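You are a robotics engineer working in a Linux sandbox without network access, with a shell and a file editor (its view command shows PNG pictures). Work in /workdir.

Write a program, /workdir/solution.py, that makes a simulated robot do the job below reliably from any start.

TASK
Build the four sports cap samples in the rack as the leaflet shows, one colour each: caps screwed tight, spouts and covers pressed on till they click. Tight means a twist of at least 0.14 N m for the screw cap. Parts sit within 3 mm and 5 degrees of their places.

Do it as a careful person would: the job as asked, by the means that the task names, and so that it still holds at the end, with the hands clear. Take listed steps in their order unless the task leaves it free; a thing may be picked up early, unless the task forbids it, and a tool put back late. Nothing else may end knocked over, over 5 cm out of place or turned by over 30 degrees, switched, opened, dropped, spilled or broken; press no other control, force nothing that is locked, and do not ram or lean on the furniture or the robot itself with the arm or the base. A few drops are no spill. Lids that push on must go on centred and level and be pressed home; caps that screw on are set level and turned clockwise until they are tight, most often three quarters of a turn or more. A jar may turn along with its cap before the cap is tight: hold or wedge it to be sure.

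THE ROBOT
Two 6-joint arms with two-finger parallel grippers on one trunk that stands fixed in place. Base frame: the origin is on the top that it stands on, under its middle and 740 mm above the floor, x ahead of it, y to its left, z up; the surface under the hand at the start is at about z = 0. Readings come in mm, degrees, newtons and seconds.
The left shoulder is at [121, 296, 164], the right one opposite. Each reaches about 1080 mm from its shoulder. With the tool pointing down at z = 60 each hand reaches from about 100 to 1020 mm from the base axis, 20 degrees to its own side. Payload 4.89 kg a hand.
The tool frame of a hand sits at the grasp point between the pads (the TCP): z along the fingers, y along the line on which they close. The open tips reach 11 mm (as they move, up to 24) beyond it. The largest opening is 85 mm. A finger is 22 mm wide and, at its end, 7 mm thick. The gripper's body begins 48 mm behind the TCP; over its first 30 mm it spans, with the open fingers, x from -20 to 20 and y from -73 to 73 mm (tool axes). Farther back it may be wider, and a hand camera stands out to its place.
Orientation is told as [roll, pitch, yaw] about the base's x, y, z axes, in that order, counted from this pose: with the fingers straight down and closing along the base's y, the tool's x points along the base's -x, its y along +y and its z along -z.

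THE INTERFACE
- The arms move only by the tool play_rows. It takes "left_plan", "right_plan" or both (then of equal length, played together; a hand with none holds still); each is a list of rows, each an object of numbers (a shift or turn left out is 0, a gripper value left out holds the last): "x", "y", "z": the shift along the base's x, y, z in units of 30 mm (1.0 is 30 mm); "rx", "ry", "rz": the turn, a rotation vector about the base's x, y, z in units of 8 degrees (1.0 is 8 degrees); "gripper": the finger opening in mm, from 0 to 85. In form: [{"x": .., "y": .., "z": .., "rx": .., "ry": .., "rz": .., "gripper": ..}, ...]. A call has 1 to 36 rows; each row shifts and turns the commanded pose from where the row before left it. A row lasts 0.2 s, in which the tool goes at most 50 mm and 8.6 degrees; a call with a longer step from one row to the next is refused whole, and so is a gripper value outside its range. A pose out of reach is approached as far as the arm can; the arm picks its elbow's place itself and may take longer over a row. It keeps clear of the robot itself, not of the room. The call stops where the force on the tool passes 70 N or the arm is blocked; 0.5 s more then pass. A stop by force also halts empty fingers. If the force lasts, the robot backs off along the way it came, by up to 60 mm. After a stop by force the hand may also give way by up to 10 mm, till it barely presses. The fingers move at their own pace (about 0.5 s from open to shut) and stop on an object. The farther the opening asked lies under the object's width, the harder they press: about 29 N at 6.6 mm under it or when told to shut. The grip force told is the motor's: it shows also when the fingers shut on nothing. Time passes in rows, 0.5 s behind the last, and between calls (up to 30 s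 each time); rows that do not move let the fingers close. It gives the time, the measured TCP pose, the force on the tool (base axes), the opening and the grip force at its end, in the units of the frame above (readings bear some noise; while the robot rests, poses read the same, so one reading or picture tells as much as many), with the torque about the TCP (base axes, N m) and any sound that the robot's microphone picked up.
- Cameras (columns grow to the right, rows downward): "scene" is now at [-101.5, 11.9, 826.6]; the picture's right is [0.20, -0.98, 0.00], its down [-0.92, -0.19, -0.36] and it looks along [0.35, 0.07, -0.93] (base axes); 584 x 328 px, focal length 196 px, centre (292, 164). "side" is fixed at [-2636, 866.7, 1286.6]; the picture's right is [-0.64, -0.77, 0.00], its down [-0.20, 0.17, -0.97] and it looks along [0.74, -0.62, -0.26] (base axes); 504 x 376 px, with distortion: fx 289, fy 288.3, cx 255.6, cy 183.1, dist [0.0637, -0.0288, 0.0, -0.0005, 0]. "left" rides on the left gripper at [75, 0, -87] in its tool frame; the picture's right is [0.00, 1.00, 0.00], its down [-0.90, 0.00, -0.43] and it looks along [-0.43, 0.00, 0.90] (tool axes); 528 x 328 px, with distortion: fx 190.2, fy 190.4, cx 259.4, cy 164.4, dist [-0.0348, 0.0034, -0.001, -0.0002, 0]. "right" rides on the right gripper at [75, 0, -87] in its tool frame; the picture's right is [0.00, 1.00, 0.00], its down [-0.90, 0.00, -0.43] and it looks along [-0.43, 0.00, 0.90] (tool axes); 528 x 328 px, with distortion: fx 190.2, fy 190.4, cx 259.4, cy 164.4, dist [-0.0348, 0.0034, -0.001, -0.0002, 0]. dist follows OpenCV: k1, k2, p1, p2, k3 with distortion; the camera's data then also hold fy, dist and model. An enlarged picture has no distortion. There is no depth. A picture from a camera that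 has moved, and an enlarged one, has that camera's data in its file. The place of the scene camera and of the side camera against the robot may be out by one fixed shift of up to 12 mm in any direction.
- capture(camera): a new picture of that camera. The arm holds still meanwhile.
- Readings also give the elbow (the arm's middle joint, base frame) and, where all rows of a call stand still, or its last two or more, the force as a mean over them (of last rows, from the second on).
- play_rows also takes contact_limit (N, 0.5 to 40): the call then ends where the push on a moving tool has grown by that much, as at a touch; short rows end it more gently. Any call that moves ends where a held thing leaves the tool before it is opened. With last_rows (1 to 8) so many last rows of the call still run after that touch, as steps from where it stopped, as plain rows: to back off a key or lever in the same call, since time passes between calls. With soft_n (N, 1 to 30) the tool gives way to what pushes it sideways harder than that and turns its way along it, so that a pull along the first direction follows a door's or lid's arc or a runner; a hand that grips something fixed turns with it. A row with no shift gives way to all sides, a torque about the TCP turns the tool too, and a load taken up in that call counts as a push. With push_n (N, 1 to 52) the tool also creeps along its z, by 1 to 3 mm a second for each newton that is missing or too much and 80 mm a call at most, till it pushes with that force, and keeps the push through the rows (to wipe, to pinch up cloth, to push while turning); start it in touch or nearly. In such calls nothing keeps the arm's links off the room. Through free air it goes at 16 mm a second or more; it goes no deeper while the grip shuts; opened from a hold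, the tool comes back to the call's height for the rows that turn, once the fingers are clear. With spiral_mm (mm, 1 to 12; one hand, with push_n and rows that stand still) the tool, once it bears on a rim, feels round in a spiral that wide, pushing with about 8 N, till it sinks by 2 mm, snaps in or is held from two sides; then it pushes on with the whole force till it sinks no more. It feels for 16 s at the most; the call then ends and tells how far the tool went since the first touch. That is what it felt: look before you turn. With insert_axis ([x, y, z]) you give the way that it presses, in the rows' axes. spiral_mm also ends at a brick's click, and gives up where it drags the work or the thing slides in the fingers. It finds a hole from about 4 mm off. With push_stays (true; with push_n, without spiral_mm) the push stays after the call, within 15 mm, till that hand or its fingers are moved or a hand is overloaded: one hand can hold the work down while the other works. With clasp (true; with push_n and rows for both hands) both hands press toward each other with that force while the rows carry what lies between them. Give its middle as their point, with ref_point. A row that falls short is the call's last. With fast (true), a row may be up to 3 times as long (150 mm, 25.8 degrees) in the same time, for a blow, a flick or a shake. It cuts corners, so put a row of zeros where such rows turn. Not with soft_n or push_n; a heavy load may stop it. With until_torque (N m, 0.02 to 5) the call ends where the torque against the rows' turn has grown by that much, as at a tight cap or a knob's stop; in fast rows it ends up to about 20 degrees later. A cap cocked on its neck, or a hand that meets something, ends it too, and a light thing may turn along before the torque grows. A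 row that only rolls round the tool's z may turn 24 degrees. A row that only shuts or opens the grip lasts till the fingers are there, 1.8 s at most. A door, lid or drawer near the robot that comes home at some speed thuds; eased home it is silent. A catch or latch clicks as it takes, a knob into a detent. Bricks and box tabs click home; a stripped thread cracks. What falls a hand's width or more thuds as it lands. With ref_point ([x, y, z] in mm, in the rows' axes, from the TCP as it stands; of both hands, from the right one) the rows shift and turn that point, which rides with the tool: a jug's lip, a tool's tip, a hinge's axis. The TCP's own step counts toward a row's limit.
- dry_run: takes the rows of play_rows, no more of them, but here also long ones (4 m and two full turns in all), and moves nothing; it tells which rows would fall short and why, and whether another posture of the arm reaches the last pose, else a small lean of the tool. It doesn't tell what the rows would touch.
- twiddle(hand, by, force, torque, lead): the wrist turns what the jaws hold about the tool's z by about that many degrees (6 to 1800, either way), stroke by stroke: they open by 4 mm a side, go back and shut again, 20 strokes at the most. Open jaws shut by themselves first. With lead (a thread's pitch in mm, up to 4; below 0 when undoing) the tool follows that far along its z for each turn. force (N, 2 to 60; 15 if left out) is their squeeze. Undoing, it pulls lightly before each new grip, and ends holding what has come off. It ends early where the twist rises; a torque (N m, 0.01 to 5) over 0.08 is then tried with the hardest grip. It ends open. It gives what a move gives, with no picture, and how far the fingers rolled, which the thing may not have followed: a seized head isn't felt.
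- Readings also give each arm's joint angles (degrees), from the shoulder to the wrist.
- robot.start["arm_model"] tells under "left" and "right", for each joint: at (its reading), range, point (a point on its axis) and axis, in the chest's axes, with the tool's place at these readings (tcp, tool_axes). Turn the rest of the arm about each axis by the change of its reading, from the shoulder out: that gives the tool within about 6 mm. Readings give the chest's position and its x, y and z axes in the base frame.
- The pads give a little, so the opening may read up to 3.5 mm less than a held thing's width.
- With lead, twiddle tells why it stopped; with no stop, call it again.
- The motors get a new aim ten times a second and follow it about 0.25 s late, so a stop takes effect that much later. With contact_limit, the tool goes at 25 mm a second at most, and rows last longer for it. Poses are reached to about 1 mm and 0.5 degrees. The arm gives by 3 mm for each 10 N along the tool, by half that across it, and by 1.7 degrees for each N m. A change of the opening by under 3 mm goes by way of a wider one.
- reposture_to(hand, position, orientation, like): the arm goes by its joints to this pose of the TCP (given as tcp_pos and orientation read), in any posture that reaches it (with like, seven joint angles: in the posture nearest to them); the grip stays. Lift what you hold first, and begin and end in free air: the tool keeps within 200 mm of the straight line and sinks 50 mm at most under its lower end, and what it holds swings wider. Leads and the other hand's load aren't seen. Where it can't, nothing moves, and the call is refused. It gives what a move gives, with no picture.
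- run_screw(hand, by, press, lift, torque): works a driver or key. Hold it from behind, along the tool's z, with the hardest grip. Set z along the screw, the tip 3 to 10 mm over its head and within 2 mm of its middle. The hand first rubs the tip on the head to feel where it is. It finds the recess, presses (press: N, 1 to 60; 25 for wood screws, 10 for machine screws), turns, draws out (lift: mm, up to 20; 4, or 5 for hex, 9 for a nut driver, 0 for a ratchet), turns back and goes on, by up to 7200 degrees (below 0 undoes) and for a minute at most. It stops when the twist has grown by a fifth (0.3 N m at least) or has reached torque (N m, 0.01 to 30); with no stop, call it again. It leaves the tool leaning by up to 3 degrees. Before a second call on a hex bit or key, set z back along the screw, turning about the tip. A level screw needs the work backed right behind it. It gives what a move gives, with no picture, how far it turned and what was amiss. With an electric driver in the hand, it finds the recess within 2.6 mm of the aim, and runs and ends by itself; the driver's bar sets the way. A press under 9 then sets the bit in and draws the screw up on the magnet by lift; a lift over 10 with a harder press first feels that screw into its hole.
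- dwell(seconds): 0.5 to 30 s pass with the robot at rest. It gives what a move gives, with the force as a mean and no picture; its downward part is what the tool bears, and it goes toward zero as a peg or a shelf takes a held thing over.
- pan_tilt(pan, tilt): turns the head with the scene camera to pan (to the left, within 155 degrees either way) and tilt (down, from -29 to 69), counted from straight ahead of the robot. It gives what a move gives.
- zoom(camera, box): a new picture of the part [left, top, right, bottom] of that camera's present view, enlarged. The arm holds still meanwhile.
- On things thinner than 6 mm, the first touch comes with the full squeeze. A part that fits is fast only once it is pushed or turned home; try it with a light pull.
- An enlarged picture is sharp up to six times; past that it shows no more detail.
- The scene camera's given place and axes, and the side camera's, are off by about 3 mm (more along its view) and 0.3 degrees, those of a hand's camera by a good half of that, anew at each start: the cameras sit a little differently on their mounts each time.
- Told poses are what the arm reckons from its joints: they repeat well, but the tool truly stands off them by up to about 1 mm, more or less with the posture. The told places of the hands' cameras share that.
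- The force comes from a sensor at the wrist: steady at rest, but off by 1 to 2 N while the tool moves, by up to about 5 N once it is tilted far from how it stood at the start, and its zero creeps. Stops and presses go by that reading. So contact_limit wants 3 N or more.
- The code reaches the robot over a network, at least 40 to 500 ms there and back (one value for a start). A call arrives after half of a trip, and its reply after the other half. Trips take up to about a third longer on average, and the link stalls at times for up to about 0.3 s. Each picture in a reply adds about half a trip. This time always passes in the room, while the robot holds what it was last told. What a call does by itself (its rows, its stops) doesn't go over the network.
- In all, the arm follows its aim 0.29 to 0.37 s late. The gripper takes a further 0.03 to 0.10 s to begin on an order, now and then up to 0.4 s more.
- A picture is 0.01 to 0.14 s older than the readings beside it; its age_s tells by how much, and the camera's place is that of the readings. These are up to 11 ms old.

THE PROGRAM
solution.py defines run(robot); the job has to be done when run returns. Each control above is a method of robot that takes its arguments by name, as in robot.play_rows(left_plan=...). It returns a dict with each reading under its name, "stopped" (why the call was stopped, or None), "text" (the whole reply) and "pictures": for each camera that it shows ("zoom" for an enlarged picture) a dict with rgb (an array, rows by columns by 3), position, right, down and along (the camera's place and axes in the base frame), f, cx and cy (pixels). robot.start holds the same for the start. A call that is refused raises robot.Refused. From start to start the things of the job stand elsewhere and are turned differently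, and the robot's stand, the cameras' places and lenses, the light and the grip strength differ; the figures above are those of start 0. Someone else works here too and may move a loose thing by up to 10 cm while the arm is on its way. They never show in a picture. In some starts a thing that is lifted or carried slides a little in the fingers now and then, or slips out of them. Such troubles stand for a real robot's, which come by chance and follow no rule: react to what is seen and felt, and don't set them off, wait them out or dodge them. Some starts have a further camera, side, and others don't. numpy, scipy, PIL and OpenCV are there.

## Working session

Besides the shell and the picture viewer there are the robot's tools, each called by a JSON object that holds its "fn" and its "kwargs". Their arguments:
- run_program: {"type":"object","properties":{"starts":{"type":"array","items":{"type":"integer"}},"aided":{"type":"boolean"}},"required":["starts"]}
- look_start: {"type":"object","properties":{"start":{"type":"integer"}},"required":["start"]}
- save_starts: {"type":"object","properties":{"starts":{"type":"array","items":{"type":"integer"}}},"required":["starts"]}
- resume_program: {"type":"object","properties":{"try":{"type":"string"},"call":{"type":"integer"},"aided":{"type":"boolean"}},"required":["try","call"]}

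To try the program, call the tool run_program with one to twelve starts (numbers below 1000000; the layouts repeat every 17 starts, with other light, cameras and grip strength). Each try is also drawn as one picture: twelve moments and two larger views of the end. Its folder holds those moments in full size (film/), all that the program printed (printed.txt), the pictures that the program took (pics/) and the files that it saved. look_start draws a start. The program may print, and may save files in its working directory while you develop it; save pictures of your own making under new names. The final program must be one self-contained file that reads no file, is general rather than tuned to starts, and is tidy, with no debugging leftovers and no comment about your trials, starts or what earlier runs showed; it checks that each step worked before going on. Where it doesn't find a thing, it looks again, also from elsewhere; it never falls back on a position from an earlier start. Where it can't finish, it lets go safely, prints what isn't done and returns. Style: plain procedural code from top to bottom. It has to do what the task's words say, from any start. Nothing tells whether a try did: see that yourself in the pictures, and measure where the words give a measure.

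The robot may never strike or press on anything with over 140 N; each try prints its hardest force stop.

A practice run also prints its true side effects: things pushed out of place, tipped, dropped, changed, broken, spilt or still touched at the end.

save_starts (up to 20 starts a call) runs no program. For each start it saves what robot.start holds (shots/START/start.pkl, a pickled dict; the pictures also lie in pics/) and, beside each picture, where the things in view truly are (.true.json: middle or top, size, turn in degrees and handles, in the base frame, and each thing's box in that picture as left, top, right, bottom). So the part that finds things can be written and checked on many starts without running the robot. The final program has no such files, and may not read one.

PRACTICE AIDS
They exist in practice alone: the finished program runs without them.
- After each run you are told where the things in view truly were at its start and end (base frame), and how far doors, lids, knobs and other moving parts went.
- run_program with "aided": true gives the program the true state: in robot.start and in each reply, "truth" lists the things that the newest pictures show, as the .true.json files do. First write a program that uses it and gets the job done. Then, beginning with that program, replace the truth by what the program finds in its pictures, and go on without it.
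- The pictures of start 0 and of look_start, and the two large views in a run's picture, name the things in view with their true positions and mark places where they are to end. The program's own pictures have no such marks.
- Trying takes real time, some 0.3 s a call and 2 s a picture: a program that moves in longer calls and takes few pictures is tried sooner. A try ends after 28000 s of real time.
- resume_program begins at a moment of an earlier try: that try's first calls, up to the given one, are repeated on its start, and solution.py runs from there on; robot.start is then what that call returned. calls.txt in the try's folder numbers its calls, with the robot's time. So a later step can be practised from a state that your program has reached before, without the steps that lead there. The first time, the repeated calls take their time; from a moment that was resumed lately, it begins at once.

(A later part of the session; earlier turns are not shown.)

{"fn": "run_program", "kwargs": {"starts": [16,5,1], "aided": true}}

```text
start 16: the program ran to its end; ended at 244 s after 129 calls; force stops 0; side effects: sc red preform is still touched; picture: runs/027_start16/film.png
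truly, at the start (base frame, mm): sample rack middle [352.0, 42.0, 21.0], turned -180.0 degrees; preform middle [310.0, 317.0, 24.0], turned -104.0 degrees; preform middle [334.0, 415.0, 24.0], turned -104.0 degrees; preform middle [322.0, 366.0, 24.0], turned -104.0 degrees; screw cap middle [339.0, -301.0, 17.0], turned -66.0 degrees; spout middle [344.0, -196.0, 9.0], turned -24.0 degrees; dust cover middle [489.0, -129.0, 12.0], turned 148.0 degrees; screw cap middle [277.0, -258.0, 17.0], turned 1.0 degrees; screw cap middle [483.0, -327.0, 17.0], turned 131.0 degrees; spout middle [333.0, -115.0, 9.0], turned 6.0 degrees; screw cap middle [204.0, -240.0, 17.0], turned -85.0 degrees; spout middle [347.0, -369.0, 9.0], turned 34.0 degrees; dust cover middle [333.0, -57.0, 12.0], turned 162.0 degrees; leaflet middle [660.0, -15.0, 133.0], turned -88.0 degrees
truly, at the end (base frame, mm): sample rack middle [352.0, 42.0, 21.0], turned -180.0 degrees; preform middle [310.0, 317.0, 24.0], turned -104.0 degrees; preform middle [384.0, 42.0, 55.0], turned 135.0 degrees; preform middle [318.0, 35.0, 193.0], turned -5.0 degrees; preform middle [322.0, 366.0, 24.0], turned -104.0 degrees; screw cap middle [339.0, -301.0, 17.0], turned -66.0 degrees; spout middle [344.0, -196.0, 9.0], turned -24.0 degrees; dust cover middle [489.0, -129.0, 12.0], turned 148.0 degrees; screw cap middle [483.0, -327.0, 17.0], turned 131.0 degrees; screw cap middle [204.0, -240.0, 17.0], turned -85.0 degrees; spout middle [347.0, -369.0, 9.0], turned 34.0 degrees; dust cover middle [333.0, -57.0, 12.0], turned 162.0 degrees; leaflet middle [660.0, -15.0, 133.0], turned -88.0 degrees; preform cradle middle [317.0, 341.0, 12.0], turned -104.0 degrees
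asked; the commanded pose now lies on the row's line, as far along as the tool got [-2.1  1.1 -2.4] 
blue preform: Trouble('it did not enter the hole')
  held [-0.06  0.04 -0.04 -0.02] 0.53
  rack [ 0.1  0.1 -0. ] 0.85
  settle [-0.15  0.21 -0.06] foot 19.5 None [-2.2  0.5 -1.9] 
  rack [-0.1 -0.2 -0.4] 0.63
  after [-0.4  0.3] 0.55
== red preform 149.6
  cradle [-2.  -0.1 -0.2] 0.55 0.56 [ 0.  -0.2  0. ]
  grasp err [-0.3  0.7 -0.1] width 22.7
  held [-0.76  1.71  2.5  -0.05] 0.68
  rack [ 0.3 -0.7  0.6] 0.99
  settle [0.46 0.49 0.25] foot 30.3 stopped in row 16 (left hand): the force on the tool changed by as much as was asked; the commanded pose now lies on the row's line, as far along as the tool got [ 1.6  0.7 -0.3] 
red preform: Trouble('it did not enter the hole')
  held [-1.06  2.99  2.6   0.08] 0.69
  rack [0.1 0.3 0. ] 1.0
  settle [ 0.32 -0.27 -0.19] foot 31.8 stopped in row 15 (left hand): the force on the tool changed by as much as was asked; the commanded pose now lies on the row's line, as far along as the tool got [0.8 3.3 0.6] 
red preform: Trouble('it did not enter the hole')
  held [-0.35  0.44  0.87 -0.05] 0.7
  rack [-0.3 -0.1 -0. ] 0.99
  settle [-0.71 -0.41 -0.39] foot 33.4 stopped in row 15 (left hand): the force on the tool changed by as much as was asked; the commanded pose now lies on the row's line, as far along as the tool got [ 1.3  1.2 -0.2] 
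red preform: Trouble('it did not enter the hole')
  held [-0.11  0.06 -0.07  0.13] 0.72
  rack [ 0.2  0.1 -0.1] 0.98
  settle [-0.39 -0.04 -0.58] foot 35.3 stopped in row 14 (left hand): the force on the tool changed by as much as was asked; the commanded pose now lies on the row's line, as far along as the tool got [1.5 3.3 1. ] 
red preform: Trouble('it did not enter the hole')
  held [ 0.01  0.05  0.31 -0.09] 0.69
  rack [-0.2 -0.1  0. ] 0.99
  settle [-0.47  0.05 -0.01] foot 34.2 stopped in row 13 (left hand): the force on the tool changed by as much as was asked; the commanded pose now lies on the row's line, as far along as the tool got [2.3 1.5 1.2] 
red preform: Trouble('it did not enter the hole')
  held [-0.09  0.04  0.53 -0.05] 0.67
  rack [0.2 0.  0. ] 0.98
  settle [ 0.29 -0.2   0.48] foot 31.9 stopped in row 15 (left hand): the force on the tool changed by as much as was asked; the commanded pose now lies on the row's line, as far along as the tool got [ 1.9  1.8 -0.4] 
red preform: Trouble('it did not enter the hole')
not done: red preform
end clock 244.2 calls 129 cpu 30

start 5: the program ran to its end; ended at 301 s after 169 calls; force stops 0; side effects: sc red preform is still touched; picture: runs/027_start5/film.png
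truly, at the start (base frame, mm): sample rack middle [287.0, 176.0, 21.0], turned 84.0 degrees; preform middle [278.0, 430.0, 24.0], turned -79.0 degrees; preform middle [259.0, 529.0, 24.0], turned -79.0 degrees; preform middle [288.0, 381.0, 24.0], turned -79.0 degrees; preform middle [269.0, 480.0, 24.0], turned -79.0 degrees; screw cap middle [370.0, 14.0, 17.0], turned 22.0 degrees; spout middle [405.0, -107.0, 9.0], turned 13.0 degrees; dust cover middle [196.0, 68.0, 12.0], turned 23.0 degrees; screw cap middle [311.0, -171.0, 17.0], turned 163.0 degrees; spout middle [245.0, -138.0, 9.0], turned 7.0 degrees; dust cover middle [345.0, -75.0, 12.0], turned -155.0 degrees; screw cap middle [292.0, -288.0, 17.0], turned 145.0 degrees; spout middle [305.0, -121.0, 9.0], turned -79.0 degrees; dust cover middle [382.0, 176.0, 12.0], turned -49.0 degrees; screw cap middle [88.0, -214.0, 17.0], turned -43.0 degrees; spout middle [163.0, -156.0, 9.0], turned 156.0 degrees
truly, at the end (base frame, mm): sample rack middle [287.0, 176.0, 21.0], turned 83.0 degrees; preform middle [278.0, 432.0, 24.0], turned -79.0 degrees; preform middle [283.0, 143.0, 55.0], turned 152.0 degrees; preform middle [293.0, 215.0, 192.0], turned 153.0 degrees; preform middle [268.0, 482.0, 23.0], turned -79.0 degrees; screw cap middle [370.0, 14.0, 17.0], turned 22.0 degrees; spout middle [405.0, -107.0, 9.0], turned 13.0 degrees; dust cover middle [196.0, 68.0, 12.0], turned 23.0 degrees; screw cap middle [311.0, -171.0, 17.0], turned 163.0 degrees; spout middle [245.0, -138.0, 9.0], turned 7.0 degrees; dust cover middle [345.0, -75.0, 12.0], turned -155.0 degrees; screw cap middle [292.0, -288.0, 17.0], turned 145.0 degrees; spout middle [305.0, -121.0, 9.0], turned -79.0 degrees; dust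 cover middle [382.0, 176.0, 12.0], turned -49.0 degrees; screw cap middle [88.0, -214.0, 17.0], turned -43.0 degrees; spout middle [163.0, -156.0, 9.0], turned 156.0 degrees
ded pose now lies on the row's line, as far along as the tool got [ 0.1 -1.3  0.4] 
blue preform: Trouble('it did not enter the hole')
  held [-0.72 -0.06 -0.94  0.03] 0.5
  rack [ 0.2 -0.5  0.1] 0.86
  settle [ 0.15 -0.04  0.  ] foot 19.5 None [-2.6 -1.   0.3] 
  rack [ 0.4  0.2 -0.3] 0.61
  after [-0.6 -0.9] 0.54
== red preform 195.5
  cradle [-1.6 -0.6  0.1] 0.51 0.45 [-0.2  1.   0. ]
  grasp err [-0.5  1.   0.3] width 22.6
  held [-1.29  2.03  1.28  0.71] 0.63
  rack [ 0.3 -0.  -0.2] 0.94
  settle [ 0.49  0.06 -0.32] foot 30.7 stopped in row 16 (left hand): the force on the tool changed by as much as was asked; the commanded pose now lies on the row's line, as far along as the tool got [ 1.  -1.5  0.6] 
red preform: Trouble('it did not enter the hole')
  held [-1.24  3.32  2.34 -0.32] 0.61
  rack [-0.2 -0.1 -0.2] 0.93
  settle [-0.2  -0.39  0.24] foot 33.9 stopped in row 15 (left hand): the force on the tool changed by as much as was asked; the commanded pose now lies on the row's line, as far along as the tool got [-0.6 -2.9  0.4] 
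red preform: Trouble('it did not enter the hole')
  held [-0.28  0.31  0.64  0.03] 0.57
  rack [ 0.3  0.1 -0. ] 0.94
  settle [-0.16  0.64 -0.19] foot 34.6 stopped in row 14 (left hand): the force on the tool changed by as much as was asked; the commanded pose now lies on the row's line, as far along as the tool got [-1.2 -1.2  1.4] 
red preform: Trouble('it did not enter the hole')
  held [-0.06  0.01  0.98 -0.07] 0.6
  rack [ 0.2  0.5 -0.2] 0.95
  settle [ 0.45 -0.29  0.14] foot 34.1 stopped in row 14 (left hand): the force on the tool changed by as much as was asked; the commanded pose now lies on the row's line, as far along as the tool got [ 0.   0.2 -1.1] 
red preform: Trouble('it did not enter the hole')
  held [ 0.26 -0.41 -0.52  0.06] 0.58
  rack [-0.1 -0.5  0.1] 0.93
  settle [ 0.23  0.08 -0.21] foot 33.9 stopped in row 14 (left hand): the force on the tool changed by as much as was asked; the commanded pose now lies on the row's line, as far along as the tool got [-0.9 -1.1 -1. ] 
red preform: Trouble('it did not enter the hole')
  held [-0.14  0.19  0.26  0.03] 0.6
  rack [ 0.2  0.4 -0. ] 0.92
  settle [ 0.45 -0.06  0.04] foot 34.4 stopped in row 13 (left hand): the force on the tool changed by as much as was asked; the commanded pose now lies on the row's line, as far along as the tool got [-0.1 -0.1 -0.1] 
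red preform: Trouble('it did not enter the hole')
not done: red preform
end clock 300.6 calls 169 cpu 27

start 1: the program ran to its end; ended at 1019 s after 455 calls; force stops 0; side effects: none; picture: runs/027_start1/film.png
truly, at the start (base frame, mm): sample rack middle [195.0, 134.0, 21.0], turned -17.0 degrees; preform middle [260.0, 346.0, 24.0], turned -105.0 degrees; preform middle [287.0, 443.0, 24.0], turned -105.0 degrees; preform middle [247.0, 297.0, 24.0], turned -105.0 degrees; preform middle [274.0, 395.0, 24.0], turned -105.0 degrees; screw cap middle [315.0, -114.0, 17.0], turned 39.0 degrees; dust cover middle [383.0, -366.0, 12.0], turned 70.0 degrees; screw cap middle [245.0, -120.0, 17.0], turned -65.0 degrees; dust cover middle [494.0, -227.0, 12.0], turned 121.0 degrees; screw cap middle [415.0, 108.0, 17.0], turned -101.0 degrees; dust cover middle [354.0, -182.0, 12.0], turned 133.0 degrees; screw cap middle [292.0, -251.0, 17.0], turned 140.0 degrees; leaflet middle [627.0, 67.0, 133.0], turned -92.0 degrees; preform cradle middle [268.0, 370.0, 12.0], turned -105.0 degrees
truly, at the end (base frame, mm): sample rack middle [195.0, 133.0, 21.0], turned -17.0 degrees; preform middle [100.0, 163.0, 55.0], turned -71.0 degrees; preform middle [163.0, 143.0, 55.0], turned 87.0 degrees; preform middle [226.0, 124.0, 55.0], turned 147.0 degrees; preform middle [290.0, 104.0, 55.0], turned 147.0 degrees; screw cap middle [100.0, 163.0, 102.0], turned -136.0 degrees; dust cover middle [100.0, 163.0, 116.0], turned -6.0 degrees; screw cap middle [163.0, 143.0, 102.0], turned -87.0 degrees; dust cover middle [163.0, 143.0, 116.0], turned 53.0 degrees; screw cap middle [226.0, 124.0, 102.0], turned -39.0 degrees; dust cover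 middle [226.0, 124.0, 116.0], turned -65.0 degrees; screw cap middle [290.0, 104.0, 102.0], turned 15.0 degrees; dust cover middle [290.0, 104.0, 116.0], turned 166.0 degrees; preform cradle middle [268.0, 368.0, 12.0], turned -105.0 degrees; leaflet middle [627.0, 67.0, 133.0], turned -92.0 degrees
r [ 0.7 -0.3  0.6] width 18.7
  held [ 0.64  0.31  0.26 -0.61] 0.93
  rack [ 0.1  0.1 -0. ] 0.94
  sample [-0.7  0.4] 0.68
  settle [ 0.28 -0.51 -0.1 ] foot 103.8 None [-1.6  0.6 10. ] snap
  rack [-0.1  0.1  0.1] 0.92
  after [-0.3 -0.1] 0.79
== grey spout 693.5
  part [-1.1  1.6  0. ] [0. 0. 1.]
  grasp err [ 0.4 -0.6  0.5] width 18.4
  held [ 0.56 -0.4   0.65 -0.64] 0.92
  rack [-0.   0.1 -0. ] 0.96
  sample [ 0.1 -0.1] 0.8
  settle [ 0.13  0.41 -0.  ] foot 104.0 None [-2.1  0.7 12.1] snap
  rack [-0.1 -0.3 -0. ] 0.86
  after [0.  0.3] 0.73
== blue spout 733.4
  part [ 0.3 -1.5  0. ] [0. 0. 1.]
  grasp err [-0.6 -1.5 -0.6] width 18.4
  held [ 0.81 -0.28  0.36 -0.62] 0.94
  rack [ 0.2 -0.2  0.1] 0.84
  sample [-0.8  0.4] 0.78
  settle [-0.18 -0.02 -0.27] foot 104.0 None [-1.5  0.4 12. ] snap
  rack [-0.2  0.3  0. ] 0.93
  after [-0.2  0.2] 0.76
== yellow spout 776.1
  part [-0.5  1.  -0. ] [0. 0. 1.]
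  grasp err [1.2 0.2 1.1] width 18.4
  held [ 0.91 -0.16  0.29 -0.61] 0.97
  rack [ 0.4 -0.1 -0.1] 0.98
  sample [-0.1  0.5] 0.72
  settle [0.48 0.06 0.73] foot 104.0 None [-2.5  1.5 14.2] snap
  rack [-0.1  0.2 -0. ] 0.94
  after [-0.1  0. ] 0.77
== red cover 815.9
  part [-2.2  2.3  0. ] [0. 0. 1.]
  grasp err [ 0.5 -0.2  0.2] width 27.2
  held [ 0.38  0.02 -1.09 -0.6 ] 0.89
  rack [-0.2 -0.5  0.1] 0.96
  sample [-0.6 -0.2] 0.79
  settle [-0.18 -0.12 -0.38] foot 103.7 None [-2.4  0.4 14.5] snap
  rack [ 0.   0.3 -0. ] 0.94
  after [ 0.3 -0.4] 0.78
== blue cover 857.5
  part [-1.6  1.3  0. ] [0. 0. 1.]
  grasp err [-0.1 -0.2  1.7] width 27.5
  held [ 0.38  0.11 -0.75 -0.58] 0.94
  rack [0.2 0.3 0. ] 0.92
  sample [-0.4  0.5] 0.75
  settle [-0.55  0.22  0.01] foot 103.7 None [-2.8  0.1 14.4] snap
  rack [-0.2 -0.1  0. ] 0.9
  after [-0.2  0.6] 0.77
== grey cover 900.6
  part [-2.1 -0.1  0. ] [0. 0. 1.]
  grasp err [-1.  -0.2  0.4] width 27.2
  held [ 0.16 -0.07 -0.44 -0.62] 0.89
  rack [ 0.1  0.2 -0.1] 0.97
  sample [0.1 0.2] 0.79
  settle [-0.53  0.01 -0.38] foot 103.4 None [-1.5 -0.2 14.6] snap
  rack [-0.2 -0.2 -0. ] 0.88
  after [-0.3  0.1] 0.85
== yellow cover 945.2
  part [-0.3  0.9  0. ] [0. 0. 1.]
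  grasp err [-0.5  1.1  0.1] width 27.5
  part [1.  0.4 0. ] [0. 0. 1.]
  grasp err [ 0.5 -0.5  0.8] width 27.5
  held [ 0.96 -0.17 -0.63 -0.83] 0.83
  rack [ 0.4 -0.1  0.1] 1.0
  sample [-0.1 -0.1] 0.77
  settle [ 0.37 -0.1  -0.18] foot 103.7 None [-2.6  1.4 14.2] snap
  rack [-0.1  0.  -0. ] 0.94
  after [ 0.2 -0. ] 0.86
end clock 1018.5 calls 455 cpu 51
```

```bash
cd /workdir && sed -i 's/the commanded pose now lies on the row.s line, as far along as the tool got//' runs/027_*/printed.txt; head -22 runs/027_start16/printed.txt | cut -c1-220; echo ......; head -75 runs/027_start1/printed.txt | cut -c1-260
```

```text
missing []
== blue preform 64.8
calibrate left 3 0.94 [ 1.46 -2.05  0.39 -0.29 -0.19  0.04]
  cradle [2.3 0.2 0.4] 0.54 0.59 [-0.   0.1  0. ]
  grasp err [1.  0.6 0. ] width 22.7
  held [-0.97  1.39 -1.26 -0.26] 0.55
  rack [ 0.2  0.1 -0.1] 0.85
  settle [-0.22 -0.36  0.54] foot 30.5 stopped in row 17 (left hand): the force on the tool changed by as much as was asked;  [-2.1  1.1 -2.4] 
blue preform: Trouble('it did not enter the hole')
  held [-0.06  0.04 -0.04 -0.02] 0.53
  rack [ 0.1  0.1 -0. ] 0.85
  settle [-0.15  0.21 -0.06] foot 19.5 None [-2.2  0.5 -1.9] 
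  rack [-0.1 -0.2 -0.4] 0.63
  after [-0.4  0.3] 0.55
== red preform 149.6
  cradle [-2.  -0.1 -0.2] 0.55 0.56 [ 0.  -0.2  0. ]
  grasp err [-0.3  0.7 -0.1] width 22.7
  held [-0.76  1.71  2.5  -0.05] 0.68
  rack [ 0.3 -0.7  0.6] 0.99
  settle [0.46 0.49 0.25] foot 30.3 stopped in row 16 (left hand): the force on the tool changed by as much as was asked;  [ 1.6  0.7 -0.3] 
red preform: Trouble('it did not enter the hole')
  held [-1.06  2.99  2.6   0.08] 0.69
......
missing []
== blue preform 69.6
calibrate left 3 0.95 [ 1.59 -1.89  0.61 -0.36  0.02 -0.23]
  cradle [ 0.7 -1.1 -0.1] 0.55 0.56 [-0.  0.  0.]
  grasp err [-0.2 -0.6 -0.5] width 22.8
  held [-0.79  4.19  6.06 -0.47] 0.65
  rack [-0.4  0.6  0.2] 1.0
  settle [ 0.3   0.13 -0.33] foot 20.0 None [-2.5 -5.8  1.3] 
  rack [ 0.3  0.5 -0. ] 0.98
  after [ 2.8 -0. ] 0.63
== red preform 154.3
  cradle [-0.3 -0.6  0.2] 0.55 0.57 [-0.  -0.2  0. ]
  grasp err [-0.5 -0.8  0.4] width 22.8
  held [ 0.06  1.11 -0.36 -0.22] 0.64
  rack [-0.2 -0.5 -0.1] 0.97
  settle [0.2  0.14 0.17] foot 19.2 None [-0.6 -2.  -0.3] 
  rack [0.2 0.4 0.1] 0.98
  after [0.3 0.6] 0.64
== yellow preform 198.9
  cradle [-0.3 -0.5 -0. ] 0.54 0.67 [-0.   0.1  0. ]
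  grasp err [-1.1 -0.9  0.7] width 22.4
  held [ 0.04  0.18  0.44 -0.62] 0.72
  rack [-0.3 -0.8 -0.1] 0.96
  settle [-0.06 -0.4   0.06] foot 18.9 None [-0.1 -2.2 -0.4] 
  rack [-0.3 -0.2  0.3] 0.89
  after [0.5 0.1] 0.59
== grey preform 242.0
  cradle [ 1.8 -1.1  0.3] 0.52 0.62 [-2.   0.1  0. ]
  grasp err [-0.5 -0.2  1. ] width 22.8
  held [ 0.17  0.96 -0.24 -0.3 ] 0.64
  rack [ 1.4 -0.1 -0.1] 0.97
  settle [0.92 0.4  0.78] foot 18.0 None [2.6 0.4 1.6] 
  rack [-0.4  0.2  0.2] 0.63
  after [-0.4 -0.3] 0.52
== grey cap 284.9
  part [-1.1  0.8  0. ] [0. 0. 1.]
  grasp err [ 0.  -0.5  0.5] width 33.3
  held [ 0.18 -0.23 -0.13 -0.79] 0.86
  rack [ 0.3  0.2 -0.5] 1.0
  sample [-0.3 -0.5] 0.63
  settle [-0.13  0.33 -0.34] foot 98.4 stopped in row 8 (left hand): the force on the tool changed by as much as was asked;  [-0.1 -0.2  0. ] 
grey cap: Trouble('it did not go over the neck')
  held [-0.03 -0.04 -0.1   0.02] 0.84
  rack [-0.2 -0.2 -0. ] 0.98
  sample [-0.4 -0.3] 0.63
  settle [ 0.2  -0.3  -0.17] foot 89.3 stopped in row 15 (left hand): the force on the tool changed by as much as was asked;  [-0.4 -0.1  1.4] 
  wedge [ 5.7 -1.4  7.3] [0.02 0.02 0.02] 330 j6 167.8 -> [ 4.3 -1.5  6.1] [-0.06  0.07  0.02] j6 -161.6 h 86.3 None
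  wedge [-6.4  2.5 10.6] [ 0.1  -0.13  0.  ] 335 j6 164.0 -> [-3.6  0.1  1.4] [-0.02 -0.15 -0.04] j6 -134.1 h 83.9 stopped in row 16 (left hand): the torque grew by the amount asked; the commanded pose is now the measured one
  rack [0.8 1.1 0.7] 0.84
  after [0.1 0. ] 0.83
== red cap 381.9
  part [-0.4 -1.1 -0. ] [0. 0. 1.]
  grasp err [1.  0.1 0.3] width 33.7
  held [ 0.69 -0.21 -0.76 -0.96] 0.77
  rack [-1.3 -1.2 -0.6] 0.94
  sample [0.3 0.8] 0.57
  settle [-0.32 -0.21 -0.61] foot 89.8 stopped in row 15 (left hand): the force on the tool changed by as much as was asked;  [0.  0.  1.9] 
  wedge [-4.   5.4  7.1] [ 0.28 -0.27  0.01] 340 j6 169.2 -> [-3.   4.8  6.3] [ 0.27 -0.17 -0.01] j6 -166.8 h 86.0 None
  wedge [ 4.3 -0.5  7.8] [-0.03  0.08  0.02] 335 j6 166.7 -> [ 2.6 -0.7  1.4] [ 0.05  0.02 -0.07] j6 -119.0 h 83.3 stopped in row 14 (left hand): the torque grew by the amount asked; the commanded pose is now the measured one
  rack [-0.1  0.1  0.1] 0.96
  after [-0.1  0.1] 0.82
== blue cap 470.0
  part [-0.2 -1.5  0. ] [0. 0. 1.]
  grasp err [-0.9 -0.2  0.3] width 33.7
  held [ 0.09 -0.15 -0.1  -0.89] 0.79
  rack [ 0.2 -0.2 -0.1] 0.94
  sample [-0.7 -0.4] 0.59
  settle [ 0.64 -0.13 -0.46] foot 89.2 stopped in row 16 (left hand): the force on the tool changed by as much as was asked;  [0.  0.3 1.2] 
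  wedge [-3.5  4.3  6.9] [ 0.22 -0.29 -0.01] 330 j6 162.9 -> [-3.9  3.6  5.2] [ 0.16 -0.09  0.02] j6 -167.3 h 85.3 None
  wedge [-5.2  3.4  7.7] [ 0.11 -0.19 -0.08] 340 j6 167.9 -> [-4.4  1.2  2.7] [-0.01 -0.12  0.02] j6 -168.2 h 82.1 None
  wedge [ 4.8 -2.   0.8] [ 0.04  0.13 -0.05] 335 j6 167.2 -> [1.2 0.  0.8] [-0.04  0.08 -0.13] j6 156.2 h 82.7 stopped in row 4 (left hand): the torque grew by the amount asked; the commanded pose is now the measured one
  rack [-0.1 -0.  -0.1] 0.71
  after [0.  0.2] 0.75
== yellow cap 570.9
  part [-1.   1.5  0. ] [0. 0. 1.]
```

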